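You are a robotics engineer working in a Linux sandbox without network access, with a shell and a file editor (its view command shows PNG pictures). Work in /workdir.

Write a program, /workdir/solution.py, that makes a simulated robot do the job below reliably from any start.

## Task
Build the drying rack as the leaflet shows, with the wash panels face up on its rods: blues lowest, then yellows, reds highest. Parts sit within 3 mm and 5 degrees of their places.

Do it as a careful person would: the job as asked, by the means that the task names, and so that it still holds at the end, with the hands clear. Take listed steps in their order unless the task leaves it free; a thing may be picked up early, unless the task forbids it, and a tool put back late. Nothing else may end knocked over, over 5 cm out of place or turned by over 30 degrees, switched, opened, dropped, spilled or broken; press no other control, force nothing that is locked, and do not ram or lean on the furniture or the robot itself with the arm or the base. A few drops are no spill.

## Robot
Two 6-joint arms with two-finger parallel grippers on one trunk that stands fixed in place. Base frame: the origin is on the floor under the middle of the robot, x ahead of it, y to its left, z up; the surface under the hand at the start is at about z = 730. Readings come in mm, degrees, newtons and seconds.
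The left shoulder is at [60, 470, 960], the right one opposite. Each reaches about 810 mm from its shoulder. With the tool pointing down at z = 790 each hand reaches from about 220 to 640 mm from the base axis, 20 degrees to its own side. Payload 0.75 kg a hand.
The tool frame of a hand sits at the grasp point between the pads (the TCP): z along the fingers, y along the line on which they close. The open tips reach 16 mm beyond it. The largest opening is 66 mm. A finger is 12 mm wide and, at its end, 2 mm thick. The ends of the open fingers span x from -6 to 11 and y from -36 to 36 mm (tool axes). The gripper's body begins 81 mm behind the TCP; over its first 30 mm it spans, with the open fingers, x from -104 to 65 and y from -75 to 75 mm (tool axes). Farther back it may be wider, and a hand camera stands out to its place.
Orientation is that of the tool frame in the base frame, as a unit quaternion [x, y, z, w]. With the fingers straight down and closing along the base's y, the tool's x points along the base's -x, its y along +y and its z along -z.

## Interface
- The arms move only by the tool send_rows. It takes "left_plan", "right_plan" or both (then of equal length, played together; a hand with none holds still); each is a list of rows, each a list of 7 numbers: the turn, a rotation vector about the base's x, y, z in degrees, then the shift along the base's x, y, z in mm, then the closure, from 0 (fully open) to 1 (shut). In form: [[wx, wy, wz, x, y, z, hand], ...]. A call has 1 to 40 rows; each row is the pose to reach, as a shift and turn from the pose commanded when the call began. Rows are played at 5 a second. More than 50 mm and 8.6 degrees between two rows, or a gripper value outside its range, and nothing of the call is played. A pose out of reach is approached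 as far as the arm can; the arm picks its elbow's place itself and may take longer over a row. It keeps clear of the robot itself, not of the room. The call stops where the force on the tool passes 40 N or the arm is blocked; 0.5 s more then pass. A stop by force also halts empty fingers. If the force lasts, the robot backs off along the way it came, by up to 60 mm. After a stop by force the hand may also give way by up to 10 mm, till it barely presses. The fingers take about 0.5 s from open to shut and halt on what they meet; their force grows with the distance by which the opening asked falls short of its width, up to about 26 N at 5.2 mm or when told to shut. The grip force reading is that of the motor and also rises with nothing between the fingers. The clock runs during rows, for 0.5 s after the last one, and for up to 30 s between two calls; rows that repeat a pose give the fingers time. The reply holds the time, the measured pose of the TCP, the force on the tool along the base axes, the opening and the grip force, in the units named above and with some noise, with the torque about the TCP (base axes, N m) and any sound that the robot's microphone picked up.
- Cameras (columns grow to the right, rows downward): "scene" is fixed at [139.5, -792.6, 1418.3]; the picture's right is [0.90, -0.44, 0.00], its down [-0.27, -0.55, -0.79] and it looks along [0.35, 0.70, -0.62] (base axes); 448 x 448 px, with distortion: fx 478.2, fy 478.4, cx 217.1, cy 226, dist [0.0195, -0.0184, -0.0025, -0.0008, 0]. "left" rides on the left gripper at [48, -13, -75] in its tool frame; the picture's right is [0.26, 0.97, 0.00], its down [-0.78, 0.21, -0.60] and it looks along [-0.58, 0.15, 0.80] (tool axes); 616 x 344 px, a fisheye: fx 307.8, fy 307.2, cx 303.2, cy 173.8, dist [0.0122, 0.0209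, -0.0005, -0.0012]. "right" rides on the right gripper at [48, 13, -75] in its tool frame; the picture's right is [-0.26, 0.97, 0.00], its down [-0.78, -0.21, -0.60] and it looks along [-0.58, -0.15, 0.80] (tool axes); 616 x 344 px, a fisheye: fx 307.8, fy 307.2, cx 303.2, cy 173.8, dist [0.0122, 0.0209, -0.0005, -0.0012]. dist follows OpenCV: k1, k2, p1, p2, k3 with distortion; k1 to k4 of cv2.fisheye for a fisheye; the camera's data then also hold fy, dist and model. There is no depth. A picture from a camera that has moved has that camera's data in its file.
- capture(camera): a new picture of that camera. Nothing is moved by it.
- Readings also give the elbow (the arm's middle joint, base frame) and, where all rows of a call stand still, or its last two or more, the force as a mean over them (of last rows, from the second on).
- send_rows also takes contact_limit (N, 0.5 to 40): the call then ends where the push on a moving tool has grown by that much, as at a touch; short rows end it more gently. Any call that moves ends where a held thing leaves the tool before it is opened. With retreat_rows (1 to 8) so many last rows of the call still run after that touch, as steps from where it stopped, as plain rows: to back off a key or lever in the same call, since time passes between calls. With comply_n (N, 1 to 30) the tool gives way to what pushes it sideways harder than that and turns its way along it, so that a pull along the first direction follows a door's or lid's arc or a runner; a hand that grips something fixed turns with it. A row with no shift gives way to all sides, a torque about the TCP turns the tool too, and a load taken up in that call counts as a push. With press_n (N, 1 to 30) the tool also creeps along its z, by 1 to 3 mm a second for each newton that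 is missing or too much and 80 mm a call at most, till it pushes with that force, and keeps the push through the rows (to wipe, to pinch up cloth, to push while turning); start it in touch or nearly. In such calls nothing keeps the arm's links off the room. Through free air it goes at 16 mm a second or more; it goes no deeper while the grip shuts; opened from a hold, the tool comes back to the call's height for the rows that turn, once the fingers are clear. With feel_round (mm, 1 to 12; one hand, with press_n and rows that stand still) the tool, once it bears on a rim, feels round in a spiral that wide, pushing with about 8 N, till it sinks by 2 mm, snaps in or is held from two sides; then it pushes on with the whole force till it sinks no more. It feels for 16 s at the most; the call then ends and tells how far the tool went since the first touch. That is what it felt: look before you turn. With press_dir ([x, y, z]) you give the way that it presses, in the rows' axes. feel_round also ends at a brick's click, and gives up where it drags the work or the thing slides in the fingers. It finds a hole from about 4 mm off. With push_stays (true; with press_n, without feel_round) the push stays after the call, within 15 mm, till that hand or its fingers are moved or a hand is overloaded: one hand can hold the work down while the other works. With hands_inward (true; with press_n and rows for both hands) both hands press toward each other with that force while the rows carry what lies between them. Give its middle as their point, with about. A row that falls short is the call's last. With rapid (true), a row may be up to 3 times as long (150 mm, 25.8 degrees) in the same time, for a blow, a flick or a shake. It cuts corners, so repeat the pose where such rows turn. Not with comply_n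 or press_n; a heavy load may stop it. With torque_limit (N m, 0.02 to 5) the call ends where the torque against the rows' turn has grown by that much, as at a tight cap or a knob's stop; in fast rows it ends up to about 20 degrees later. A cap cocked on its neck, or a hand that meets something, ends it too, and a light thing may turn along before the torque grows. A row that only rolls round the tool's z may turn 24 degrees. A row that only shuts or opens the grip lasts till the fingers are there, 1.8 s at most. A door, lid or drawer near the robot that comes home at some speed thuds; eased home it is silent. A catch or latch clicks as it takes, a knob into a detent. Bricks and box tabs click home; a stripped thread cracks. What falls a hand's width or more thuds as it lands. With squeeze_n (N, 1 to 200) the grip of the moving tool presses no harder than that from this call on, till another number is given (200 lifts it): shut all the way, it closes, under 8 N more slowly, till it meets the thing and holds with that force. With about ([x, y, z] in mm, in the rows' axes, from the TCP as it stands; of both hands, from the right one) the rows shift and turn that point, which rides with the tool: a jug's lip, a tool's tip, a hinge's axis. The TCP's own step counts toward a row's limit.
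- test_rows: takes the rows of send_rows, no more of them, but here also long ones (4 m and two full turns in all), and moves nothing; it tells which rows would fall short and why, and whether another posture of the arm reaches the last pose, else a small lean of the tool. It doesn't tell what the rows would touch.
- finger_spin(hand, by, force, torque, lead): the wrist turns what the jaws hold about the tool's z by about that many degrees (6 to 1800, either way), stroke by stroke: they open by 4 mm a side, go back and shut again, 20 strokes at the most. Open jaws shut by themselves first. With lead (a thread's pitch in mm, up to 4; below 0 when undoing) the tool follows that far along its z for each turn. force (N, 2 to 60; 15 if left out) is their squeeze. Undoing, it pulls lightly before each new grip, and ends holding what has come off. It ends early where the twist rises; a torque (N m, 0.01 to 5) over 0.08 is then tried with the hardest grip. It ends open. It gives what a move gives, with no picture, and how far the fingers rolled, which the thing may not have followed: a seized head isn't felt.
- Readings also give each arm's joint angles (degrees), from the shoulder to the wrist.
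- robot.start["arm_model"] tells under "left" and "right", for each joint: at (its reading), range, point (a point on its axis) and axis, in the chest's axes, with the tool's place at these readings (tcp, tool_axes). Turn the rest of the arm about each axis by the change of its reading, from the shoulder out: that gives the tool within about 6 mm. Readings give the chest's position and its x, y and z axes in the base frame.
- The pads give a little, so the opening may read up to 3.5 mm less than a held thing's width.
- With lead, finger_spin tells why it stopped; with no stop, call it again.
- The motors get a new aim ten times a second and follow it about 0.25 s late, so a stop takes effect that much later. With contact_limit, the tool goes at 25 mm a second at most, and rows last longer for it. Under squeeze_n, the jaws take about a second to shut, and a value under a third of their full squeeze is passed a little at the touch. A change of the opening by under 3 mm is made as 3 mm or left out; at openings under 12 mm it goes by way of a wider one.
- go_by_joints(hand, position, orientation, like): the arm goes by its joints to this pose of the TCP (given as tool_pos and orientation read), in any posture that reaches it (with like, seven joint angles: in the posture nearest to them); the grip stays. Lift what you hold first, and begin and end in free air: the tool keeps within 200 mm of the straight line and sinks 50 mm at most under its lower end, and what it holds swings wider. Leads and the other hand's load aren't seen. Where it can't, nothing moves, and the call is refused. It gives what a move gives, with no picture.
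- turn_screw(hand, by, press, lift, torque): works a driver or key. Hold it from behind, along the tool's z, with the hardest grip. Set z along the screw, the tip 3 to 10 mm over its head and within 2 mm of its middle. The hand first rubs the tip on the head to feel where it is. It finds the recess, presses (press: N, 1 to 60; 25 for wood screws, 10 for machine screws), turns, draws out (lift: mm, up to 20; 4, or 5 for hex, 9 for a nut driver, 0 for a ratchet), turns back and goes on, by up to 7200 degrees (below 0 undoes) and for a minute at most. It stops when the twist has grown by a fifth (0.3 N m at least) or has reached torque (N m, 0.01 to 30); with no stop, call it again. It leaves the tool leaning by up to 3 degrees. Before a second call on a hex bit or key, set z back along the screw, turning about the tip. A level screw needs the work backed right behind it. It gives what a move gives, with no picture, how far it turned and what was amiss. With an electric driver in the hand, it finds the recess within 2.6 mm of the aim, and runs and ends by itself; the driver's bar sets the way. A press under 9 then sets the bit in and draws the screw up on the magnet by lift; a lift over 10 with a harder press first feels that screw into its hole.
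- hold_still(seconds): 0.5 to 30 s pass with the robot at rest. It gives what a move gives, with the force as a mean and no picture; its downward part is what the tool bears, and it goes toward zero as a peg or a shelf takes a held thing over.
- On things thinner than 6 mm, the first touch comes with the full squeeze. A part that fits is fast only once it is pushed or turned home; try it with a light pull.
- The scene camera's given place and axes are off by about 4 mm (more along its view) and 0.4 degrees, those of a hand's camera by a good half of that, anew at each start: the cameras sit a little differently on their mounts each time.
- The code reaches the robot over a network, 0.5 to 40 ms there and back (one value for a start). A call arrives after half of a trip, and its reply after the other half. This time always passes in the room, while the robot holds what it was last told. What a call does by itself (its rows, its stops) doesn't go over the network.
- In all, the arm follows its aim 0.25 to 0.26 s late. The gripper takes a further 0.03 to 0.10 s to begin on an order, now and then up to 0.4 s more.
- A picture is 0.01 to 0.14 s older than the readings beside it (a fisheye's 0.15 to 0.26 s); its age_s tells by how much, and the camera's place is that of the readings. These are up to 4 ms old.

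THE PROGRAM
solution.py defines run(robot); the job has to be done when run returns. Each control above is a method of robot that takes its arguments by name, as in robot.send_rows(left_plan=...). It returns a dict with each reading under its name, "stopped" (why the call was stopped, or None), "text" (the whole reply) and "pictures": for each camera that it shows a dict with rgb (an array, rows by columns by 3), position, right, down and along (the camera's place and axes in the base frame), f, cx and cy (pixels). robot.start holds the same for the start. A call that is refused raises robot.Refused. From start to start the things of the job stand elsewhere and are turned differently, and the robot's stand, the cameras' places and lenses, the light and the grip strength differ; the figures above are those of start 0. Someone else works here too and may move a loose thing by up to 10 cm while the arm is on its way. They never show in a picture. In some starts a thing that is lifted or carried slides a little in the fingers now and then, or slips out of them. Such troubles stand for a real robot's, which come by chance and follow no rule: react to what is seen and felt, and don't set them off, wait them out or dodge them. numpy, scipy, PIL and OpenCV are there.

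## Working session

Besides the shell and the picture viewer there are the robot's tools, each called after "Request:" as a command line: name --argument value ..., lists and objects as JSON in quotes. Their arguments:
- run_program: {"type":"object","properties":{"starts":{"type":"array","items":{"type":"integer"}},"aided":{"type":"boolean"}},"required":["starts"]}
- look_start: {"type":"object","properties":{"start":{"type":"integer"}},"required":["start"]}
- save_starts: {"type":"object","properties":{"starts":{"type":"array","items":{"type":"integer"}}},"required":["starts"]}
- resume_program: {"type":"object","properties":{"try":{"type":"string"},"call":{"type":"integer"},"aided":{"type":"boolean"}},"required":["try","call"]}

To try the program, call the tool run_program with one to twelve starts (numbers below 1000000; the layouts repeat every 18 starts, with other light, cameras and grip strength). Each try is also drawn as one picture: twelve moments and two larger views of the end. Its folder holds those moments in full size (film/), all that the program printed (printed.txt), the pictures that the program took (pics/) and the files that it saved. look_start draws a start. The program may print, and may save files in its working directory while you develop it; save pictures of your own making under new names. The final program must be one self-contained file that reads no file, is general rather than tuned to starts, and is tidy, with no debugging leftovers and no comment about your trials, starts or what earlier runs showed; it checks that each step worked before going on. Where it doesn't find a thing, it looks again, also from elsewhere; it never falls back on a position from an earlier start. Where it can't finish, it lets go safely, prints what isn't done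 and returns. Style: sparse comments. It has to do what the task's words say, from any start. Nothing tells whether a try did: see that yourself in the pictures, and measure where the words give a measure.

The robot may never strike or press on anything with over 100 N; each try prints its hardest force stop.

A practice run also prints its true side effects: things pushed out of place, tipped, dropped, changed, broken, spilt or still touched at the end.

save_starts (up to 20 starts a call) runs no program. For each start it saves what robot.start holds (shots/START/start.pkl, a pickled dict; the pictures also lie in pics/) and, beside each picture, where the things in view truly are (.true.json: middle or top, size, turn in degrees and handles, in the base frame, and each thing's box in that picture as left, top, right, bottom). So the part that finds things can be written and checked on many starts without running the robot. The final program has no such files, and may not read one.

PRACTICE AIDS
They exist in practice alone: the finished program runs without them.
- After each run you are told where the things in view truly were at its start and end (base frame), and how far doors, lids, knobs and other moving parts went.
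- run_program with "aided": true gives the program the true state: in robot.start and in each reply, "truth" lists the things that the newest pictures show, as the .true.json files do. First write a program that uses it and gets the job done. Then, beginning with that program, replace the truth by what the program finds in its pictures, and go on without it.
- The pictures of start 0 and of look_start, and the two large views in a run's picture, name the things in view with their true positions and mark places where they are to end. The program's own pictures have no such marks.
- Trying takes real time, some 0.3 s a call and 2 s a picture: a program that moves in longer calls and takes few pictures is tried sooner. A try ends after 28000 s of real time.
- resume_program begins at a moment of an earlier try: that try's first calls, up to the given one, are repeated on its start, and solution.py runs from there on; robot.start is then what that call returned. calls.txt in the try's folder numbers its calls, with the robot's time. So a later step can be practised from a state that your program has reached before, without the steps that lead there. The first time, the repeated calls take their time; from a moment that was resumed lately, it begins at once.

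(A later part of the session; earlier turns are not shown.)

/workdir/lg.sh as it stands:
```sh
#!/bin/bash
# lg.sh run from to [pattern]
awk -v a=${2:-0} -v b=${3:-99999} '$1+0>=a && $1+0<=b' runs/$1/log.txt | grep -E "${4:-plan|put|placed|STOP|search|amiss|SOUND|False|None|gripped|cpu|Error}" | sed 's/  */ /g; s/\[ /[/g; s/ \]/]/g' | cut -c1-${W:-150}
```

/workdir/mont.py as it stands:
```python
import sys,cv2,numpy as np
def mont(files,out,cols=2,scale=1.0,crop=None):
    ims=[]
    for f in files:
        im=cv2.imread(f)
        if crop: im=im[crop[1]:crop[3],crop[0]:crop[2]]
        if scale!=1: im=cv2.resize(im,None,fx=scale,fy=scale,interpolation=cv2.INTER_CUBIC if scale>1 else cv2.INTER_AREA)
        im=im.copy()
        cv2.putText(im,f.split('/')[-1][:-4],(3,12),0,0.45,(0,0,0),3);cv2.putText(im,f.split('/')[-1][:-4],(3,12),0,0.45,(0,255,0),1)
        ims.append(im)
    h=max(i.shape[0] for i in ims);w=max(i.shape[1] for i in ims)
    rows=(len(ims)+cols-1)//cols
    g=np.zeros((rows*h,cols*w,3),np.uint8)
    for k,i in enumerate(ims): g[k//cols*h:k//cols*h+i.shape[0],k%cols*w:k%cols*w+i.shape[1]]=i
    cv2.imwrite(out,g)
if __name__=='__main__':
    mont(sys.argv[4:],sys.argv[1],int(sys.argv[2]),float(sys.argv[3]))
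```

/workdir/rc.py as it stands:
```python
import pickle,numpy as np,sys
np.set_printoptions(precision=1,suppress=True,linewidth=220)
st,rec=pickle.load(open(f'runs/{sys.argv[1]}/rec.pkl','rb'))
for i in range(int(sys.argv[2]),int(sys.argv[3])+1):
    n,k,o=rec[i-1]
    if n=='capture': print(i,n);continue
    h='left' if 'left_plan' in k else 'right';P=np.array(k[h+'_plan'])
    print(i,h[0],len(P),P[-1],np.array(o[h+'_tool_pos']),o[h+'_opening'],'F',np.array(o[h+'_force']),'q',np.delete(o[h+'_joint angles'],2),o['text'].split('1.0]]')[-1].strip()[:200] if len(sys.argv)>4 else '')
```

Request:
run_program --starts '[0,7,19,2,10,17]'

```text
start 0: the program ran to its end; ended at 1004 s after 448 calls; force stops 0; side effects: none; picture: runs/018_start0/film.png
truly, at the start (base frame, mm): notched side middle [525.0, 120.0, 765.0], turned -90.0 degrees; rack rod middle [300.0, 240.0, 754.0], turned -90.0 degrees; ultramarine wash panel middle [364.0, -330.0, 753.0], turned -90.0 degrees; notched side middle [525.0, 168.0, 765.0], turned -90.0 degrees; rack rod middle [340.0, 240.0, 754.0], turned -90.0 degrees; phthalo blue wash panel middle [516.0, -245.0, 753.0], turned -90.0 degrees; notched side middle [525.0, 216.0, 765.0], turned -90.0 degrees; rack rod middle [380.0, 240.0, 754.0], turned -90.0 degrees; gamboge wash panel middle [364.0, -415.0, 753.0], turned -90.0 degrees; notched side middle [525.0, 264.0, 765.0], turned -90.0 degrees; rack rod middle [420.0, 240.0, 754.0], turned -90.0 degrees; lemon yellow wash panel middle [516.0, -330.0, 753.0], turned -90.0 degrees; notched side middle [562.0, 307.0, 765.0], turned 83.0 degrees; rack rod middle [300.0, -45.0, 754.0], turned -90.0 degrees; scarlet wash panel middle [516.0, -415.0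, 753.0], turned -90.0 degrees; notched side middle [477.0, 426.0, 738.0], turned 6.0 degrees
truly, at the end (base frame, mm): notched side middle [525.0, 120.0, 765.0], turned -90.0 degrees; rack rod middle [300.0, 240.0, 754.0], turned -90.0 degrees; ultramarine wash panel middle [501.0, -8.0, 797.0], turned -90.0 degrees; notched side middle [525.0, 168.0, 765.0], turned -90.0 degrees; rack rod middle [340.0, 240.0, 754.0], turned -90.0 degrees; phthalo blue wash panel middle [499.0, -80.0, 797.0], turned -90.0 degrees; notched side middle [503.0, 45.0, 819.0], turned -90.0 degrees; rack rod middle [380.0, 240.0, 754.0], turned -90.0 degrees; gamboge wash panel middle [364.0, -415.0, 753.0], turned -90.0 degrees; notched side middle [501.0, -135.0, 783.0], turned 90.0 degrees; rack rod middle [474.0, -44.0, 790.0], turned -90.0 degrees; lemon yellow wash panel middle [516.0, -330.0, 753.0], turned -90.0 degrees; notched side middle [503.0, 45.0, 783.0], turned 90.0 degrees; rack rod middle [531.0, -45.0, 790.0], turned -90.0 degrees; scarlet wash panel middle [516.0, -415.0, 753.0], turned -90.0 degrees; notched side middle [477.0, 426.0, 738.0], turned 6.0 degrees
Stopped: a side is out of reach. Not in place: the right side, 54 mm up; the far rod, 84 mm up; the near rod, 84 mm up; the left gamboge panel, 88 mm up; the right lemon panel, 88 mm up; the left side, 90 mm up; the right side, 90 mm up; the far rod, 120 mm up; the near rod, 120 mm up; the left scarlet panel, 124 mm up; the right rose panel, 124 mm up; the left cap, 126 mm up; the right cap, 126 mm up

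start 7: the program ran to its end; ended at 2394 s after 1024 calls; force stops 0; side effects: none; picture: runs/018_start7/film.png
truly, at the start (base frame, mm): notched side middle [475.0, 220.0, 765.0], turned -90.0 degrees; rack rod middle [250.0, 340.0, 754.0], turned -90.0 degrees; ultramarine wash panel middle [314.0, -230.0, 753.0], turned -90.0 degrees; notched side middle [475.0, 268.0, 765.0], turned -90.0 degrees; rack rod middle [290.0, 340.0, 754.0], turned -90.0 degrees; phthalo blue wash panel middle [466.0, -145.0, 753.0], turned -90.0 degrees; notched side middle [475.0, 316.0, 765.0], turned -90.0 degrees; rack rod middle [330.0, 340.0, 754.0], turned -90.0 degrees; gamboge wash panel middle [314.0, -315.0, 753.0], turned -90.0 degrees; notched side middle [530.0, 368.0, 765.0], turned -97.0 degrees; rack rod middle [370.0, 340.0, 754.0], turned -90.0 degrees; lemon yellow wash panel middle [466.0, -230.0, 753.0], turned -90.0 degrees; notched side middle [475.0, 412.0, 765.0], turned -90.0 degrees; rack rod middle [250.0, 55.0, 754.0], turned -90.0 degrees; scarlet wash panel middle [466.0, -315.0, 753.0], turned -90.0 degrees; notched side middle [475.0, 460.0, 765.0], turned -90.0 degrees
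truly, at the end (base frame, mm): notched side middle [476.0, 220.0, 765.0], turned -90.0 degrees; rack rod middle [243.0, 344.0, 759.0], turned -91.0 degrees; ultramarine wash panel middle [315.0, -230.0, 753.0], turned -90.0 degrees; notched side middle [476.0, 268.0, 765.0], turned -90.0 degrees; rack rod middle [290.0, 340.0, 754.0], turned -90.0 degrees; phthalo blue wash panel middle [467.0, -145.0, 753.0], turned -90.0 degrees; notched side middle [456.0, -34.0, 783.0], turned 90.0 degrees; rack rod middle [331.0, 343.0, 754.0], turned -90.0 degrees; gamboge wash panel middle [315.0, -315.0, 753.0], turned -90.0 degrees; notched side middle [531.0, 368.0, 765.0], turned -97.0 degrees; rack rod middle [370.0, 340.0, 754.0], turned -90.0 degrees; lemon yellow wash panel middle [467.0, -230.0, 753.0], turned -90.0 degrees; notched side middle [476.0, 412.0, 765.0], turned -90.0 degrees; rack rod middle [484.0, 56.0, 790.0], turned -90.0 degrees; scarlet wash panel middle [467.0, -315.0, 753.0], turned -90.0 degrees; notched side middle [456.0, 146.0, 783.0], turned -90.0 degrees
Stopped: the parts would not sit. Not in place: the near rod, 48 mm up; the left ultramarine panel, 52 mm up; the right phthalo panel, 52 mm up; the left side, 54 mm up; the right side, 54 mm up; the far rod, 84 mm up; the near rod, 84 mm up; the left gamboge panel, 88 mm up; the right lemon panel, 88 mm up; the left side, 90 mm up; the right side, 90 mm up; the far rod, 120 mm up; the near rod, 120 mm up; the left scarlet panel, 124 mm up; the right rose panel, 124 mm up; the left cap, 126 mm up; the right cap, 126 mm up

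start 19: the program ran to its end; ended at 1007 s after 420 calls; force stops 0; side effects: none; picture: runs/018_start19/film.png
truly, at the start (base frame, mm): notched side middle [625.0, 120.0, 765.0], turned -90.0 degrees; rack rod middle [399.0, 240.0, 754.0], turned -90.0 degrees; ultramarine wash panel middle [464.0, -330.0, 753.0], turned -90.0 degrees; notched side middle [625.0, 168.0, 765.0], turned -90.0 degrees; rack rod middle [439.0, 240.0, 754.0], turned -90.0 degrees; phthalo blue wash panel middle [616.0, -245.0, 753.0], turned -90.0 degrees; notched side middle [613.0, 224.0, 765.0], turned 95.0 degrees; rack rod middle [479.0, 240.0, 754.0], turned -90.0 degrees; gamboge wash panel middle [464.0, -415.0, 753.0], turned -90.0 degrees; notched side middle [625.0, 264.0, 765.0], turned -90.0 degrees; rack rod middle [519.0, 240.0, 754.0], turned -90.0 degrees; lemon yellow wash panel middle [616.0, -330.0, 753.0], turned -90.0 degrees; notched side middle [625.0, 312.0, 765.0], turned -90.0 degrees; rack rod middle [400.0, -45.0, 754.0], turned -90.0 degrees; scarlet wash panel middle [616.0, -415.0, 753.0], turned -90.0 degrees; notched side middle [621.0, 429.0, 738.0], turned 21.0 degrees
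truly, at the end (base frame, mm): notched side middle [625.0, 120.0, 765.0], turned -90.0 degrees; rack rod middle [399.0, 240.0, 754.0], turned -90.0 degrees; ultramarine wash panel middle [450.0, 9.0, 760.0], turned -106.0 degrees; notched side middle [602.0, 45.0, 783.0], turned -91.0 degrees; rack rod middle [439.0, 240.0, 754.0], turned -90.0 degrees; phthalo blue wash panel middle [616.0, -245.0, 753.0], turned -90.0 degrees; notched side middle [613.0, 224.0, 765.0], turned 95.0 degrees; rack rod middle [479.0, 240.0, 754.0], turned -90.0 degrees; gamboge wash panel middle [464.0, -415.0, 753.0], turned -90.0 degrees; notched side middle [625.0, 264.0, 765.0], turned -90.0 degrees; rack rod middle [519.0, 240.0, 754.0], turned -90.0 degrees; lemon yellow wash panel middle [616.0, -330.0, 753.0], turned -90.0 degrees; notched side middle [621.0, 312.0, 765.0], turned -90.0 degrees; rack rod middle [572.0, -68.0, 781.0], turned -91.0 degrees; scarlet wash panel middle [616.0, -415.0, 753.0], turned -90.0 degrees; notched side middle [598.0, -135.0, 783.0], turned -91.0 degrees
Stopped: a panel is out of reach. Not in place: the far rod, 48 mm up; the left ultramarine panel, 52 mm up; the right phthalo panel, 52 mm up; the left side, 54 mm up; the right side, 54 mm up; the far rod, 84 mm up; the near rod, 84 mm up; the left gamboge panel, 88 mm up; the right lemon panel, 88 mm up; the left side, 90 mm up; the right side, 90 mm up; the far rod, 120 mm up; the near rod, 120 mm up; the left scarlet panel, 124 mm up; the right rose panel, 124 mm up; the left cap, 126 mm up; the right cap, 126 mm up

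start 2: the program ran to its end; ended at 641 s after 284 calls; force stops 0; side effects: none; picture: runs/018_start2/film.png
truly, at the start (base frame, mm): notched side middle [570.0, 208.0, 765.0], turned -105.0 degrees; rack rod middle [350.0, 340.0, 754.0], turned -90.0 degrees; ultramarine wash panel middle [414.0, -230.0, 753.0], turned -90.0 degrees; notched side middle [575.0, 268.0, 765.0], turned -90.0 degrees; rack rod middle [390.0, 340.0, 754.0], turned -90.0 degrees; phthalo blue wash panel middle [566.0, -145.0, 753.0], turned -90.0 degrees; notched side middle [575.0, 316.0, 765.0], turned -90.0 degrees; rack rod middle [430.0, 340.0, 754.0], turned -90.0 degrees; gamboge wash panel middle [414.0, -315.0, 753.0], turned -90.0 degrees; notched side middle [575.0, 364.0, 765.0], turned -90.0 degrees; rack rod middle [470.0, 340.0, 754.0], turned -90.0 degrees; lemon yellow wash panel middle [566.0, -230.0, 753.0], turned -90.0 degrees; notched side middle [608.0, 472.0, 765.0], turned -69.0 degrees; rack rod middle [350.0, 55.0, 754.0], turned -90.0 degrees; scarlet wash panel middle [566.0, -315.0, 753.0], turned -90.0 degrees; notched side middle [431.0, 511.0, 738.0], turned -178.0 degrees
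truly, at the end (base frame, mm): notched side middle [553.0, -4.0, 768.0], turned -133.0 degrees; rack rod middle [349.0, 340.0, 754.0], turned -90.0 degrees; ultramarine wash panel middle [414.0, -230.0, 753.0], turned -90.0 degrees; notched side middle [575.0, 268.0, 765.0], turned -90.0 degrees; rack rod middle [389.0, 340.0, 754.0], turned -90.0 degrees; phthalo blue wash panel middle [566.0, -145.0, 753.0], turned -90.0 degrees; notched side middle [575.0, 316.0, 765.0], turned -90.0 degrees; rack rod middle [429.0, 340.0, 754.0], turned -90.0 degrees; gamboge wash panel middle [414.0, -315.0, 753.0], turned -90.0 degrees; notched side middle [575.0, 364.0, 765.0], turned -90.0 degrees; rack rod middle [470.0, 340.0, 754.0], turned -90.0 degrees; lemon yellow wash panel middle [566.0, -230.0, 753.0], turned -90.0 degrees; notched side middle [553.0, 137.0, 783.0], turned -92.0 degrees; rack rod middle [349.0, 55.0, 754.0], turned -90.0 degrees; scarlet wash panel middle [566.0, -315.0, 753.0], turned -90.0 degrees; notched side middle [431.0, 511.0, 738.0], turned 92.0 degrees
Stopped: a side is out of reach. Not in place: the right side, 18 mm up; the far rod, 48 mm up; the near rod, 48 mm up; the left ultramarine panel, 52 mm up; the right phthalo panel, 52 mm up; the left side, 54 mm up; the right side, 54 mm up; the far rod, 84 mm up; the near rod, 84 mm up; the left gamboge panel, 88 mm up; the right lemon panel, 88 mm up; the left side, 90 mm up; the right side, 90 mm up; the far rod, 120 mm up; the near rod, 120 mm up; the left scarlet panel, 124 mm up; the right rose panel, 124 mm up; the left cap, 126 mm up; the right cap, 126 mm up

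start 10: the program ran to its end; ended at 529 s after 243 calls; force stops 0; side effects: none; picture: runs/018_start10/film.png
truly, at the start (base frame, mm): notched side middle [475.0, 270.0, 765.0], turned -90.0 degrees; rack rod middle [250.0, 390.0, 754.0], turned -90.0 degrees; ultramarine wash panel middle [314.0, -180.0, 753.0], turned -90.0 degrees; notched side middle [475.0, 318.0, 765.0], turned -90.0 degrees; rack rod middle [290.0, 390.0, 754.0], turned -90.0 degrees; phthalo blue wash panel middle [466.0, -95.0, 753.0], turned -90.0 degrees; notched side middle [475.0, 366.0, 765.0], turned -90.0 degrees; rack rod middle [330.0, 390.0, 754.0], turned -90.0 degrees; gamboge wash panel middle [314.0, -265.0, 753.0], turned -90.0 degrees; notched side middle [475.0, 414.0, 765.0], turned -90.0 degrees; rack rod middle [370.0, 390.0, 754.0], turned -90.0 degrees; lemon yellow wash panel middle [466.0, -180.0, 753.0], turned -90.0 degrees; notched side middle [475.0, 462.0, 765.0], turned -90.0 degrees; rack rod middle [250.0, 105.0, 754.0], turned -90.0 degrees; scarlet wash panel middle [466.0, -265.0, 753.0], turned -90.0 degrees; notched side middle [475.0, 583.0, 738.0], turned -139.0 degrees
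truly, at the end (base frame, mm): notched side middle [475.0, 270.0, 765.0], turned -90.0 degrees; rack rod middle [250.0, 390.0, 754.0], turned -90.0 degrees; ultramarine wash panel middle [316.0, -180.0, 753.0], turned -90.0 degrees; notched side middle [475.0, 318.0, 765.0], turned -90.0 degrees; rack rod middle [290.0, 390.0, 754.0], turned -90.0 degrees; phthalo blue wash panel middle [466.0, -95.0, 753.0], turned -90.0 degrees; notched side middle [456.0, 15.0, 783.0], turned -90.0 degrees; rack rod middle [330.0, 390.0, 754.0], turned -90.0 degrees; gamboge wash panel middle [314.0, -265.0, 753.0], turned -90.0 degrees; notched side middle [475.0, 414.0, 765.0], turned -90.0 degrees; rack rod middle [370.0, 390.0, 754.0], turned -90.0 degrees; lemon yellow wash panel middle [466.0, -180.0, 753.0], turned -90.0 degrees; notched side middle [456.0, 195.0, 783.0], turned -90.0 degrees; rack rod middle [484.0, 104.0, 790.0], turned -90.0 degrees; scarlet wash panel middle [466.0, -265.0, 753.0], turned -90.0 degrees; notched side middle [475.0, 583.0, 738.0], turned -139.0 degrees
Stopped: the base was lost. Not in place: the left ultramarine panel, 52 mm up; the right phthalo panel, 52 mm up; the left side, 54 mm up; the right side, 54 mm up; the far rod, 84 mm up; the near rod, 84 mm up; the left gamboge panel, 88 mm up; the right lemon panel, 88 mm up; the left side, 90 mm up; the right side, 90 mm up; the far rod, 120 mm up; the near rod, 120 mm up; the left scarlet panel, 124 mm up; the right rose panel, 124 mm up; the left cap, 126 mm up; the right cap, 126 mm up

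start 17: the program ran to its end; ended at 2403 s after 1014 calls; force stops 0; side effects: none; picture: runs/018_start17/film.png
truly, at the start (base frame, mm): notched side middle [525.0, 170.0, 765.0], turned -90.0 degrees; rack rod middle [300.0, 290.0, 754.0], turned -90.0 degrees; ultramarine wash panel middle [364.0, -280.0, 753.0], turned -90.0 degrees; notched side middle [620.0, 296.0, 753.0], turned -4.0 degrees; rack rod middle [340.0, 290.0, 754.0], turned -90.0 degrees; phthalo blue wash panel middle [516.0, -195.0, 753.0], turned -90.0 degrees; notched side middle [525.0, 266.0, 765.0], turned -90.0 degrees; rack rod middle [380.0, 290.0, 754.0], turned -90.0 degrees; gamboge wash panel middle [364.0, -365.0, 753.0], turned -90.0 degrees; notched side middle [525.0, 314.0, 765.0], turned -90.0 degrees; rack rod middle [420.0, 290.0, 754.0], turned -90.0 degrees; lemon yellow wash panel middle [516.0, -280.0, 753.0], turned -90.0 degrees; notched side middle [525.0, 362.0, 765.0], turned -90.0 degrees; rack rod middle [300.0, 5.0, 754.0], turned -90.0 degrees; scarlet wash panel middle [516.0, -365.0, 753.0], turned -90.0 degrees; notched side middle [509.0, 456.0, 761.0], turned -60.0 degrees
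truly, at the end (base frame, mm): notched side middle [504.0, -85.0, 783.0], turned 90.0 degrees; rack rod middle [475.0, 4.0, 862.0], turned -91.0 degrees; ultramarine wash panel middle [504.0, 40.0, 797.0], turned -90.0 degrees; notched side middle [503.0, -85.0, 855.0], turned -90.0 degrees; rack rod middle [532.0, 3.0, 862.0], turned -90.0 degrees; phthalo blue wash panel middle [502.0, -30.0, 797.0], turned -90.0 degrees; notched side middle [504.0, 94.0, 855.0], turned -89.0 degrees; rack rod middle [475.0, 3.0, 826.0], turned -90.0 degrees; gamboge wash panel middle [502.0, 40.0, 833.0], turned -90.0 degrees; notched side middle [503.0, -85.0, 819.0], turned 90.0 degrees; rack rod middle [532.0, 5.0, 826.0], turned -90.0 degrees; lemon yellow wash panel middle [503.0, -31.0, 833.0], turned -90.0 degrees; notched side middle [505.0, 94.0, 819.0], turned -89.0 degrees; rack rod middle [532.0, -6.0, 790.0], turned -90.0 degrees; scarlet wash panel middle [503.0, 40.0, 869.0], turned -90.0 degrees; notched side middle [504.0, 95.0, 783.0], turned -90.0 degrees
```

```bash
cd /workdir; for r in 0 7 19 2 10 17; do echo "== $r"; grep -c gripped runs/018_start$r/log.txt; grep STOP runs/018_start$r/log.txt | cut -c1-100; done; W=140 ./lg.sh 018_start17 0 2000 'plan|placed|STOP|search|amiss|SOUND|cpu|Error' | sed 's/ mm up//; s/plan the//' | head -120
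```

```text
== 0
16
160 STOPPED stopped in row 5 (right hand): the held thing left the tool; the commanded pose is now t
== 7
17
710 STOPPED stopped in row 6 (left hand): the held thing left the tool; the commanded pose is now th
== 19
12
== 2
6
61 STOPPED stopped in row 11 (left hand): the held thing left the tool; the commanded pose is now th
273 STOPPED stopped in row 5 (right hand): the held thing left the tool; the commanded pose is now t
== 10
5
== 17
34
50  left side, 18 5.1 True left from [505.4 456.7 756.1] grasp [1.4 0. 35. 0. -12. 0.] 38
87 placed [0.6 -0.4 -0.1 -0. -0. 0.3]
87  right side, 18 12.9 False left from [523.5 171.7 759.9] grasp [-12.6 0. 35. 0. -12. 0.] 38
107 placed [453.5 6.3 777.3]
107  right side, 18 6.8 True right from [453.5 6.3 777.3] grasp [-0. 0. 35.1 0. -22. 0.] 38
138 placed [0.4 0.6 0. 0. -0.1 -0.1]
138  far rod, 48 7.8 True left from [300.6 5.1 753.5] grasp [0.9 0. 10.4 0. -12. 0.] 28
175 placed [-0.1 0.1 -0. -0. 0. 0.]
175  near rod, 48 6.6 True left from [338.9 5.1 753.5] grasp [0.9 0. 10.4 0. -12. 0.] 28
259 placed [340. 5.3 753.2]
259  near rod, 48 6.8 True right from [340. 5.3 753.2] grasp [0.9 0. 10.4 0. -12. 0.] 28
308 placed [-0. -0.8 -0. 0. 0. -0.]
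308  left ultramarine panel, 52 18.4 True right from [365.8 -279.1 753.6] grasp [-18.5 0. 10.9 0. -42. 0.] 66.0
342 placed [-0.6 0. 0.3 0.2 -0.1 -0.]
342 plan None 18.3 False right from [503. 42.5 795.8] grasp [-18.5 0. 10.9 0. -42. 0.] 66.0
365 placed [363.6 -279.7 753.4]
365  near rod, 48 7.3 True left from [475.9 -0.4 789.4] grasp [-1. 0. 10.4 0. -22. 0.] 28
401 placed [0.6 -7.5 -0.1 0. 0. -0.]
401  far rod, 48 9.6 True right from [532.4 1.7 789.3] grasp [-1. 0. 10.4 0. -22. 0.] 28
423 placed [0. 0.2 0. 0. -0. 0.]
423  near rod, 48 7.4 True left from [475.8 -1.3 789.3] grasp [-24.1 0. 10.4 0. -12. 0.] 28
448 placed [-0.1 -0.8 -0. -0. 0. 0.]
448  left ultramarine panel, 52 18.1 True right from [363.6 -279.7 753.4] grasp [-18.5 0. 10.9 0. -42. 0.] 66.0
477 placed [0.7 0.6 0.2 0.2 -0. 0.3]
477 plan None 18.3 False right from [503.2 43. 795.9] grasp [-18.5 0. 10.9 0. -42. 0.] 66.0
496 placed [365.3 -278.6 753.4]
496  near rod, 48 7.2 True left from [475.5 14. 789.5] grasp [0.9 0. 10.4 0. -12. 0.] 28
524 placed [-0.1 0.5 -0. -0. 0. -0.]
524  left ultramarine panel, 52 18.2 True right from [365.3 -278.6 753.4] grasp [-18.5 0. 10.9 0. -42. 0.] 66.0
543 placed [0.5 -0.2 0.3 0.2 -0.1 0.3]
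543  right phthalo panel, 52 9.0 True right from [517.1 -193.4 753.5] grasp [-15. 0. 11.9 0. -22. 0.] 66.0
567 placed [-0.8 1.2 0.3 0.1 0. 0.1]
567  left side, 54 6.0 True left from [522.2 363.8 760.] grasp [1.4 0. 35. 0. -12. 0.] 38
589 placed [0.4 -0.2 -0.2 -0.1 0. 0.4]
589  right side, 54 10.1 False left from [522.5 315.8 760.] grasp [3. 0. 34.5 0. 0. 0.] 38
608 placed [325.6 4.9 759.7]
608  right side, 54 5.6 True right from [325.6 4.9 759.7] grasp [-12.6 0. 35. 0. -12. 0.] 38
641 placed [0.1 0.6 -0.1 0.1 0.1 -0.1]
641  far rod, 84 8.4 True left from [416.5 291.2 753.5] grasp [0.9 0. 10.4 0. -12. 0.] 28
665 placed [-0.2 0.2 -0.1 0. 0. -0.]
665  near rod, 84 6.9 True left from [377.2 290.5 753.5] grasp [0.9 0. 10.4 0. -12. 0.] 28
691 placed [-0.1 -1.7 -0. -0. 0. 0.]
691  left gamboge panel, 88 20.9 False right from [366.4 -363.8 753.6] grasp [3. 0. 11.5 0. 0. 0.] 66.0
710 placed [516.7 -193.3 753.4]
710  left gamboge panel, 88 16.2 True right from [516.7 -193.3 753.4] grasp [-18.5 0. 10.9 0. -42. 0.] 66.0
722 base amiss
741 placed [-3.1 -1.3 0.6 0.2 -0. 0.2]
741  left gamboge panel, 88 9.8 True left from [500.5 40.3 832.7] grasp [-1. 0. 11.9 0. -22. 0.] 66.0
762 placed [-1.2 -1.1 0.2 -0.1 -0. 0.2]
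762  right lemon panel, 88 9.3 True right from [517.5 -278.1 753.5] grasp [-15. 0. 11.9 0. -22. 0.] 66.0
785 placed [0.4 0.4 0.1 0.1 0.1 0.2]
785  left side, 90 5.5 True left from [522.8 267.7 759.9] grasp [-12.6 0. 35. 0. -12. 0.] 38
807 placed [0.9 -0.5 0. -0.1 -0. 0.7]
807  right side, 90 12.3 False left from [617.5 298.9 748.] grasp [1.4 0. 35. 0. -12. 0.] 38
825 placed [328. 7. 759.9]
825  right side, 90 5.9 True right from [328. 7. 759.9] grasp [-12.6 0. 35. 0. -12. 0.] 38
846 placed [-0.3 0.4 -0.2 -0.1 0. -0.4]
846  far rod, 120 8.9 True left from [338.1 290.8 753.5] grasp [-24.1 0. 10.4 0. -12. 0.] 28
875 placed [0. -0.7 0. -0. 0. 0.]
875  near rod, 120 7.5 True left from [298.3 290.2 753.5] grasp [0.9 0. 10.4 0. -12. 0.] 28
900 placed [-0.1 -0.3 -0. -0. 0. 0.]
900  left scarlet panel, 124 19.9 True right from [518.1 -362.8 753.5] grasp [-18.5 0. 10.9 0. -42. 0.] 66.0
923 placed [0.1 -0.2 0.1 0.2 0. 0.2]
923  right rose panel, 124 10.2 True right from [365.2 -194.3 753.5] grasp [-15. 0. 11.9 0. -22. 0.] 66.0
945 placed [0.5 -0.6 0.3 0.1 -0.1 0.5]
945  left cap, 126 10.6 True left from [389.4 67.8 751.] grasp [-39. 0. 20.9 0. -12. 0.] 26
980 placed [0.8 -0.1 -0.3 0.1 0.1 1.2]
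980  right cap, 126 10.9 True right from [388.2 -76.2 751.] grasp [-39. 0. 20.9 0. -12. 0.] 26
1012 placed [-0.7 0.6 -0.3 0. 0.1 -0.4]
1014 cpu 148.1
```

View /workdir/runs/018_start17/film.png

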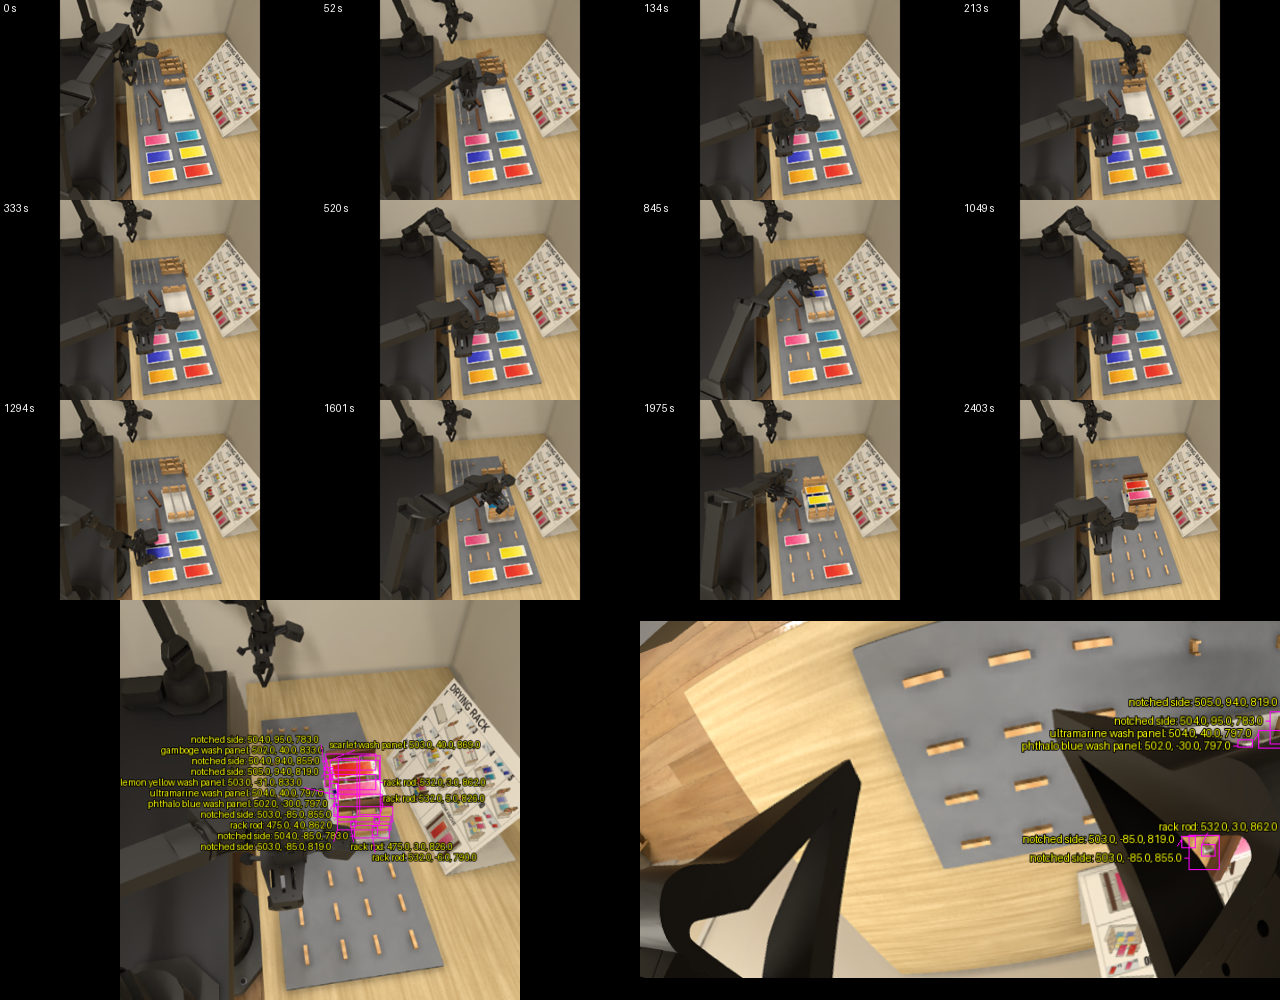

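```bash
cd /workdir; W=130 ./lg.sh 018_start17 138 342 'plan|placed|put|to |STOP|search|amiss|seen|in hand|settle|down|gripped' | sed 's/ mm up//; s/plan the//' | awk '!/settle/ || $1>318' | head -100
```

```text
138 seen side True [91.7 86.8] [94. 89.] [0.4 0.6 0. 0. -0.1 -0.1]
138 seen side None [50. 50.] [0. 0.] [0. 0. 0. 0. 0. 0.]
138 placed [0.4 0.6 0. 0. -0.1 -0.1]
138  far rod, 48 7.8 True left from [300.6 5.1 753.5] grasp [0.9 0. 10.4 0. -12. 0.] 28
141 seen rod True [101.8 87.8] [71. 12.] [0.2 0.1 -0. 0. 0. -0.]
145 down [0.2 -1.2 0.2 -0.1 -0.2 -0.1]
146 gripped 8.3 [0.3 -1.7 1. -0.3 -0.2 -0.]
148 in hand [119.7 50.] [20. 0.] [-0.4 0.1 -1.9 0. 0.4 0.]
148 to True 2.5 [532.6 6.4 789.3]
150 in hand [119. 50.] [19. 0.] [-0.2 -0. -0.7 -0. 0.1 -0.1]
150 to True 2.5 [532.8 7.2 789.3]
159 put [0.8 -1.6 2.5 -0.1 -0.1 -0.3]
160 to True 2.5 [532.8 7.2 789.3]
162 in hand [119. 50.] [19. 0.] [0.1 -0.1 0.7 -0. -0.2 -0.1]
162 to True 2.5 [533. 7.3 789.3]
167 put [1. 0.2 1.8 -0.1 -0.1 -0.3]
175 seen rod True [125.4 89.1] [86. 48.] [-0.1 -0.1 -0. -0. -0. 0.]
175 seen side True [89. 77.6] [89. 83.] [-0.1 0.1 0.1 -0. 0. -0.2]
175 seen side True [82.4 85.5] [89. 81.] [0.1 -0.2 -0. 0. -0.1 -0.1]
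175 placed [-0.1 0.1 -0. -0. 0. 0.]
175  near rod, 48 6.6 True left from [338.9 5.1 753.5] grasp [0.9 0. 10.4 0. -12. 0.] 28
178 seen rod True [87.2 110.8] [71. 12.] [1.2 0.2 -0. 0. -0. 0.3]
181 down [0.1 -0.5 -0.5 -0.1 0.1 -0.1]
182 gripped 8.6 [-1.8 -0.8 -0.2 0.3 0.2 -0.1]
184 in hand [117.5 50.] [17. 0.] [-0.3 0. -1.5 -0. 0.4 -0.]
184 to True 1.3 [476.6 6.9 789.3]
186 in hand [124.6 50.] [17. 0.] [-0.1 -0. -0.6 -0. -0.1 -0.1]
186 to True 1.3 [476.7 6.8 789.3]
194 put [1. 1.8 1.6 -0.1 -0.2 0.3]
195 to True 1.3 [476.7 6.8 789.3]
197 in hand [125. 50.] [18. 0.] [-0.3 0. -1.4 -0. 0.3 -0.]
197 to True 1.3 [476.6 6.6 789.3]
205 put [0.4 -1.5 3.2 -0.2 -0.1 0.3]
206 to True 1.3 [476.6 6.6 789.3]
208 in hand [118.3 50.] [18. 0.] [-0. -0.1 -0.1 -0. 0. -0.1]
208 to True 1.3 [476.6 6.9 789.3]
217 put [0.2 0.9 3.5 -0.1 -0.1 0.3]
218 to True 1.3 [476.6 6.9 789.3]
220 in hand [124.6 50.] [17. 0.] [-0.1 -0.1 -0.2 -0. 0.1 -0.1]
220 to True 1.2 [476.5 7. 789.3]
226 put [1.3 0.8 3.3 0.2 0.2 0.]
227 to True 1.2 [476.5 7. 789.3]
229 in hand [112.7 50.] [19. 0.] [-0.2 -0. -0.6 -0. 0.2 -0.1]
229 to True 1.2 [476.5 6.8 789.3]
235 put [0.9 0.2 3.8 0.1 0.1 0.2]
236 to True 1.2 [476.5 6.8 789.3]
238 in hand [105. 50.] [18. 0.] [-0.1 -0.1 -0.2 -0. 0.1 -0.1]
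238 to True 1.2 [476.6 6.7 789.3]
243 put [-0. -1.3 3.7 0.1 -0.1 0.]
244 to False inf [465.8 182.6 747.]
246 in hand [124.6 50.] [17. 0.] [-0.2 -0. -0.6 -0. 0.3 -0.]
246 to False inf [465.8 182.6 747.]
259 seen rod True [117.9 108.7] [121. 36.] [-0.1 -0. -0.2 -0.1 0. -0.1]
259 placed [340. 5.3 753.2]
259  near rod, 48 6.8 True right from [340. 5.3 753.2] grasp [0.9 0. 10.4 0. -12. 0.] 28
261 seen rod True [127.2 87.8] [69. 12.] [0.3 -0. 0. -0. -0. 0.5]
267 down [1.7 0.7 2.1 0.4 -0. -0.1]
271 down [-0.2 -0.1 -2.2 -0. -0.1 -0.3]
272 gripped 8.6 [1.2 -0.7 -1.7 0.1 0. -0.4]
274 in hand [116.7 50.] [16. 0.] [-0.3 0. -1.2 0. 0.6 0.]
274 to True 1.5 [476.9 6.3 789.3]
276 in hand [123.5 50.] [15. 0.] [0.2 0.1 0.9 0. -0.4 0.1]
276 to True 1.5 [477. 5.9 789.3]
282 put [0.2 -1.6 0.6 -0.3 0.3 0.1]
283 to True 1.5 [477. 5.9 789.3]
285 in hand [123.5 50.] [15. 0.] [-0.1 0.1 -0.2 0. 0.2 0.1]
285 to True 1.5 [476.8 5.8 789.3]
290 put [0.2 2.9 1. 0.3 -0.7 0.4]
291 to True 1.5 [476.8 5.8 789.3]
293 in hand [110.5 50.] [17. 0.] [-0.2 0. -0.7 0. 0.4 0.]
293 to True 1.5 [476.7 5.9 789.3]
300 put [-0.1 -0.6 1.4 -0.1 -0.3 0.]
308 seen rod True [100. 94.3] [55. 23.] [-0. -0.1 -0. 0. -0. -0.]
308 seen side True [85.7 78.6] [68. 96.] [-0.1 0.2 -0.3 0. -0.1 -0.3]
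308 seen side True [94.1 76.8] [66. 97.] [0. -0.7 -0.4 0. -0.1 -0.]
308 seen rod True [118.1 78.3] [70. 24.] [0. 0.1 -0. -0. -0. 0.]
308 placed [-0. -0.8 -0. 0. 0. -0.]
308  left ultramarine panel, 52 18.4 True right from [365.8 -279.1 753.6] grasp [-18.5 0. 10.9 0. -42. 0.] 66.0
311 seen panel True [96.3 96.2] [79. 24.] [0.2 -0. -0. 0. -0. -0.1]
316 down [-0.5 -1.1 -1.5 0.3 0.1 0.]
317 gripped 50.8 [-0.8 -1.9 -1.6 -0.2 0.3 0.3]
319 in hand [84.6 69.2] [76. 63.] [-0.2 0.4 -0.2 0.2 -0. 0.5]
319 to True 6.5 [503.5 43.5 794.3]
321 in hand [88.5 60.] [76. 63.] [-0.2 0.1 0.1 0. -0.2 0.]
321 to True 6.6 [504. 42.5 794.3]
323 settle [0.7 -1.5 -2.6 -0.6 0.1 -0.5]
324 settle [1.2 -0.2 -1.2 -0. 0.1 0.1]
325 settle [0.2 -1.4 -1. -0.1 0.2 -0.]
326 settle [0.8 0.1 -1.3 0.2 -0.2 0.2]
326 put [-0.8 -0.3 2.2 -0.2 0.2 -0.2]
331 seen panel True [81.3 92.3] [137. 63.] [0.2 0.3 0.3 0.2 -0.1 -0.]
331 seen side True [92.2 90.5] [49. 40.] [-1.2 0.1 0. 0.1 -0. 0.]
331 seen side True [94.3 83.8] [51. 35.] [0.1 -0.9 -0.1 0. 0. 0.4]
331 seen rod True [112.4 112.3] [57. 19.] [0.4 -4.1 -0. -0. -0. 0.]
331 seen rod True [128.3 136.6] [58. 7.] [-0.5 -6.9 -0. -0. -0. 0.]
336 seen rod True [117.9 120.3] [190. 86.] [-0.1 0.1 -0.1 0. 0. 0.]
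336 seen rod True [124.8 100.8] [80. 55.] [-0. 0.5 0. -0. -0. -0.]
342 seen rod True [114.7 129.1] [272. 110.] [-0. -0.2 -0.1 0. -0. -0.1]
342 seen rod True [127.8 108.8] [149. 76.] [0.1 0.6 -0. -0. -0. -0.]
342 placed [-0.6 0. 0.3 0.2 -0.1 -0.]
```

```bash
cd /workdir; W=130 ./lg.sh 018_start17 465 590 'plan|placed|put|to |STOP|search|amiss|seen r|settle' | sed 's/ mm up//; s/plan the//' | awk '!/settle/ || ($1>533 && $1<541) || ($1>555 && $1<565)' | head -70
```

```text
466 seen rod True [120.8 67.5] [54. 21.] [0. -0.4 -0. -0. 0. -0.]
466 seen rod True [126.9 145.4] [65. 12.] [0.1 8.1 0. 0. -0. -0.]
471 seen rod True [128.3 125.9] [164. 59.] [0.1 0.5 -0. -0. 0. -0.1]
477 seen rod True [124.5 119.3] [290. 107.] [0.3 0.8 -0.1 -0. 0. -0.1]
477 placed [0.7 0.6 0.2 0.2 -0. 0.3]
477 plan None 18.3 False right from [503.2 43. 795.9] grasp [-18.5 0. 10.9 0. -42. 0.] 66.0
487 to False 9.3 [365.8 -279.1 752.1]
489 to False 9.3 [365.8 -279.1 752.1]
496 placed [365.3 -278.6 753.4]
496  near rod, 48 7.2 True left from [475.5 14. 789.5] grasp [0.9 0. 10.4 0. -12. 0.] 28
499 seen rod True [108.5 129.3] [69. 10.] [-0.1 2.1 -0. 0. -0. -0.]
508 to True 1.3 [475.6 5.2 789.4]
510 to True 1.2 [475.2 6.4 789.4]
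516 put [0.9 -0.2 2.6 -0.2 -0.1 0.2]
524 seen rod True [129.3 108.7] [73. 36.] [-0.1 0.7 -0. -0. 0. -0.]
524 seen rod True [119.9 96.] [110. 36.] [-0. -1.7 -0. -0. -0. 0.]
524 placed [-0.1 0.5 -0. -0. 0. -0.]
524  left ultramarine panel, 52 18.2 True right from [365.3 -278.6 753.4] grasp [-18.5 0. 10.9 0. -42. 0.] 66.0
532 to True 6.4 [501.2 43.5 794.4]
534 to True 6.6 [502.5 42.6 794.4]
536 settle [-0.6 -1.6 -3.5 -0.4 0.2 -0.]
537 settle [-2. -0.7 -0.6 -0.2 0.3 0.2]
538 settle [-0.5 0.6 -0.4 -0.1 -0.1 -0.2]
538 put [0.5 -0.5 1.3 0.1 0.1 0.2]
543 seen rod True [119.7 55.9] [59. 20.] [0.4 -0.6 -0. -0. -0. -0.]
543 seen rod True [126.3 115.9] [60. 10.] [-0.1 -1.4 -0. -0. -0. 0.]
543 placed [0.5 -0.2 0.3 0.2 -0.1 0.3]
543  right phthalo panel, 52 9.0 True right from [517.1 -193.4 753.5] grasp [-15. 0. 11.9 0. -22. 0.] 66.0
553 to True 2.7 [503.2 -29.3 794.4]
555 to True 2.7 [503.3 -29.2 794.4]
557 settle [0.9 -0.7 -0.6 -0. 0.2 -0.2]
558 settle [-1.2 1.6 -0.7 -0.3 -0. -0.]
559 settle [-0.9 -1.1 -0.9 0.1 0. 0.2]
560 settle [0.5 -1. -0.8 -0.2 0.1 0.]
561 settle [-1.5 0.1 -0.8 0.1 -0.1 -0.1]
562 settle [0.9 -0.4 -0.8 -0.1 -0. -0.1]
562 put [-0.9 0.5 1.8 0.1 0. 0.1]
567 seen rod True [118.9 50.] [28. 0.] [-0.5 -0. -0. 0. 0. -0.]
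567 seen rod True [127.4 144.2] [26. 11.] [-0. -0.6 -0. 0. -0. -0.]
567 placed [-0.8 1.2 0.3 0.1 0. 0.1]
567  left side, 54 6.0 True left from [522.2 363.8 760.] grasp [1.4 0. 35. 0. -12. 0.] 38
577 to True 0.8 [503.6 96. 795.5]
579 to True 0.8 [503.8 96.3 795.5]
584 put [0.1 0.2 1.1 -0.2 -0.1 0.1]
589 seen rod True [118.2 152.7] [9. 24.] [0. -0.6 0. -0. 0. -0.]
589 placed [0.4 -0.2 -0.2 -0.1 0. 0.4]
589  right side, 54 10.1 False left from [522.5 315.8 760.] grasp [3. 0. 34.5 0. 0. 0.] 38
```

```bash
cd /workdir; W=130 ./lg.sh 018_start0 150 200 'plan|placed|put|to |STOP|search|amiss|found|seen' | sed 's/ mm up//; s/plan the//' | head -30; echo ...; W=130 ./lg.sh 018_start0 380 450 'plan|placed|put|to |STOP|search|amiss|found|seen s' | sed 's/ mm up//; s/plan the//' | head -40; echo; W=130 ./lg.sh 018_start10 190 450 'plan|placed|put|to |STOP|search|amiss|found|look' | sed 's/ mm up//; s/plan the//' | head -40
```

```text
151 seen rod True [80.3 87.8] [69. 12.] [-1. -0.6 -0.1 -0.1 -0. -0.4]
159 to True 0.7 [480.1 -42.6 789.4]
160 STOPPED stopped in row 5 (right hand): the held thing left the tool; the commanded pose is now the measured one
163 search rod [362.2 -47.7 752.]
167 found rod [69.6 105.6] 93.5 [348.3 -65.6 732.6] [5.3 5.4 -91.9] True
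169 seen cap True [98.9 50.] [89. 0.] [0.1 -0. -0.2 -0. -0.1 -0.2]
169 seen cap None [83.3 50.] [4. 0.] [0. 0. 0. 0. 0. 0.]
169 seen rod True [89.4 110.8] [20. 12.] [0.3 -0.4 -0. -0. -0. 0.3]
169  near rod, 48 8.4 True left from [424.1 242.8 753.4] grasp [-24.1 0. 10.4 0. -12. 0.] 28
172 seen rod True [91.6 82.1] [85. 11.] [0.6 -0.3 0. -0. 0. 0.6]
179 to True 1.8 [481.5 -42.7 789.4]
181 to True 1.8 [482. -42.8 789.4]
189 put [-0.2 -0.5 2.7 -0.2 0. -0.2]
197 seen rod True [129.8 85.9] [82. 48.] [0. -0.4 0. -0. -0. 0.]
197 seen side True [96.4 83.9] [81. 85.] [-0.3 0.1 0. 0.1 0.1 -0.4]
197 seen side True [89.7 88.] [76. 73.] [0.1 -0. -0.1 0.1 -0.1 -0.3]
197 seen rod True [130.4 118.1] [144. 48.] [-0. 0.7 -0. -0. 0. 0.]
197 placed [0. -0.9 0. -0. 0. 0.]
197  left ultramarine panel, 52 12.9 True right from [370. -327.1 753.6] grasp [-15. 0. 11.9 0. -22. 0.] 66.0
199 seen panel True [93.4 96.2] [89. 24.] [0. -0.1 -0.1 -0. -0. -0.1]
...
391 to True 3.6 [506.7 -78. 794.6]
393 to True 3.6 [506.2 -78.1 794.6]
399 put [0. -0.1 1.9 -0.1 -0.2 0.2]
404 placed [-1.1 0.7 0.2 0.1 0. 0.2]
404  left side, 54 6.8 True left from [539.9 231.2 759.6] grasp [-14. 0. 35.1 0. -22. 0.] 38
407 seen side True [76.5 86.9] [79. 59.] [0.1 0.1 -0.1 -0.1 0.1 0.1]
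416 to True 1.5 [507.3 46.8 795.4]
418 to True 1.6 [508. 47.3 795.5]
424 put [0.8 0. 9.5 -0.2 -0.2 -0.1]
425 to True 1.6 [508. 47.3 795.5]
427 to True 1.6 [508.1 47.5 795.5]
433 put [0.6 -0.1 9.6 -0.2 -0.2 0.1]
434 to True 1.6 [508.1 47.5 795.5]
436 to True 1.5 [508.2 47.7 795.5]
441 put [0.3 -0.1 -0.3 -0.3 -0.3 -0.3]
446 seen side True [64.9 87.4] [92. 85.] [0.2 -0.2 -0.1 0.1 0. -0.2]
446 placed [1.5 -0.1 -0.1 0.1 0. 0.2]

202  left ultramarine panel, 52 24.1 False right from [313.2 -181.5 753.6] grasp [-18.5 0. 10.9 0. -42. 0.] 66.0
204 look 45 right [0.1 0.5 0.2 -0.1 -0.1 0.] [3.1 1.9 0.3] m95/37 p82/59 p87/149 p96/171 p97/71 p91/88 p73/48 s86/72
219 look 46 right [-0.1 0.3 0.2 -0.1 0.1 0.] [-0.3 -0.1 0.2] b61/43 p63/140 p86/38 p81/113 p82/107 s92/22 c77/44
219 to False 32.7 [313.2 -181.5 752.]
221 look 47 right [0.4 0.3 -0.1 0.1 0. 0.1] [1.3 2. 0.4] m8/41 b9/75 p11/138 p27/42 p13/61 p4/145 c7/120
221 base amiss
223 look 48 right [0. -0.2 0.4 0. -0.1 -0.] [1.3 -2.3 1.1] m74/50 b25/32 p12/138 p98/155 p76/56 s17/108 s44/100 c46/38 r14/83 r26/
225 look 49 right [-0.4 -0.9 -0.3 -0.2 -0. 0.] [0.4 -1.2 -1.3] m82/48 b33/51 p11/139 p77/51 s4/100 s42/80 s41/92 s10/106 c88/45 r6
227 look 50 right [-0.4 -0.6 0.4 -0.1 -0. -0.] [-2.5 -0.7 -0.5] m55/27 b40/42 p11/138 p79/189 p55/35 p81/54 s1/130 s90/58 s61/46 s
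229 look 51 right [-0.1 -0.3 0.1 0.1 0. -0.] [-1.3 0.5 -0.3] m80/79 b9/32 p10/137 p33/63 p88/156 s73/70 c26/44 c7/120 r85/91
231 look 52 right [0.2 -0.2 0. -0. -0. -0.] [-0. -0.7 0.1] m74/65 b22/34 p13/138 p51/91 p96/78 s76/76 s25/32 c89/64 r37/93 r65/32
233 look 53 right [-0.1 -0.4 0.3 0. -0. -0.] [0. 0.4 0.1] m73/44 b54/80 p14/138 p96/60 s28/53 s29/40 s54/44 c87/21 c92/64 r44/48 r
```

```bash
cd /workdir; export OMP_NUM_THREADS=1; sed -n '/^202 /,/^222 /p' runs/018_start10/log.txt | grep -v look | sed 's/  */ /g' | cut -c1-110; python rc.py 018_start10 214 222 | cut -c1-170; ls runs/018_start10/pics/*.png | sed -n '47,54p'; python mont.py v/a.png 2 1 $(ls runs/018_start10/pics/*.png | sed -n '48,53p')
```

```text
202 plan the left ultramarine panel, 52 mm up 24.1 False right from [ 313.2 -181.5 753.6] grasp [-18.5 0. 10.9
204 seen panel True [75. 92.6] [34. 25.] [-0.1 0. 0. 0. -0. -0.1]
206 settle [-0.6 56.8 0.2 -0.3 0.2 -0.2]
207 settle [-0.5 37.6 0.4 0.6 -0.4 0.3]
208 settle [ 0.6 28. 0.2 0.2 -0.1 0.4]
209 settle [ 0.4 21.5 1.8 -0.1 -0. -0.1]
210 settle [-0.7 14.6 -0.1 0.2 -0.1 -0. ]
211 settle [-0.5 10.1 0.8 0.2 -0.1 -0. ]
212 settle [ 0.7 6.5 -0.3 0.3 -0.1 0. ]
213 settle [0.5 4.1 0.1 0. 0. 0.3]
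214 settle [ 0.2 3.2 -0.2 -0. 0. -0.1]
215 settle [-0.2 2.1 0.7 0.1 0. -0.2]
216 down [ 0.2 1. -0.5 0.1 0.1 -0.2]
217 gripped 51.0 [ 0.4 0.5 -0.2 -0.2 -0.2 0.1]
219 in hand [90.9 70.8] [75. 63.] [-0.4 0.3 0.4 -0.3 -0.1 -0.2]
219 to False 32.7 [ 313.2 -181.5 752. ]
221 in hand [40.3 61.7] [75. 63.] [0. 0. 0. 0. 0. 0.]
221 base amiss
236 settle [-3.2 1.4 -0.9 -0. 0.5 0.6]
237 settle [ 2.1 -1.1 0.6 -0.1 -0.3 -0.1]
238 settle [ 1.5 -2. 0.5 -0.1 -0.3 -0.4]
239 settle [ 0.5 0.1 0.2 -0.1 -0.2 -0.3]
243 cpu 56.3
214 r 11 [0.  0.  0.1 0.2 1.4 0.  0. ] [ 290.9 -176.6  777.6] 66.0 F [-0.4 -2.1  1.5] q [ 71.5  26.5 130.5 -83.2  39.2 147.6] 
215 r 11 [-0.   0.  -0.   0.1  1.1 -0.1  0. ] [ 291.3 -175.5  776.7] 66.0 F [-0.4 -1.6  0.8] q [ 71.4  26.8 130.1 -83.   39.2 147.3] 
216 r 4 [  0.    0.1  -0.1  -0.3   0.5 -15.2   0. ] [ 290.8 -174.5  762.6] 66.0 F [-0.4 -1.3  1.5] q [ 71.6  29.6 129.6 -85.8  39.  151.1] 
217 r 5 [0. 0. 0. 0. 0. 0. 1.] [ 290.6 -174.   762.3] 51.0 F [-0.2 -1.4  2.6] q [ 71.6  29.7 129.4 -85.5  38.9 151.1] 
218 r 5 [ 0.1 -0.2 -0.8  2.2 -6.8 35.3  1. ] [ 291.5 -177.4  791.9] 51.0 F [ 0.6  0.9 -3.1] q [ 71.2  23.7 130.6 -79.5  39.5 143.5] 
219 capture
220 r 11 [  -0.9    0.2    0.5 -100.6    1.1   12.6    1. ] [ 210.  -172.1  822.9] 51.0 F [-0.7  1.9 -1.6] q [ 86.9  16.7 133.  -64.1  47.9 140.7] 
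221 capture
222 r 24 [-15.7  24.4  57.6 153.  176.3  65.2   1. ] [359.2   1.5 883.8] 51.0 F [-2.  -4.  -0.6] q [57.3 36.4 70.6  0.9 59.8  0.5] 
runs/018_start10/pics/182_right.png
runs/018_start10/pics/240_right.png
runs/018_start10/pics/257_right.png
runs/018_start10/pics/259_right.png
runs/018_start10/pics/261_right.png
runs/018_start10/pics/263_right.png
runs/018_start10/pics/265_right.png
runs/018_start10/pics/267_right.png
```

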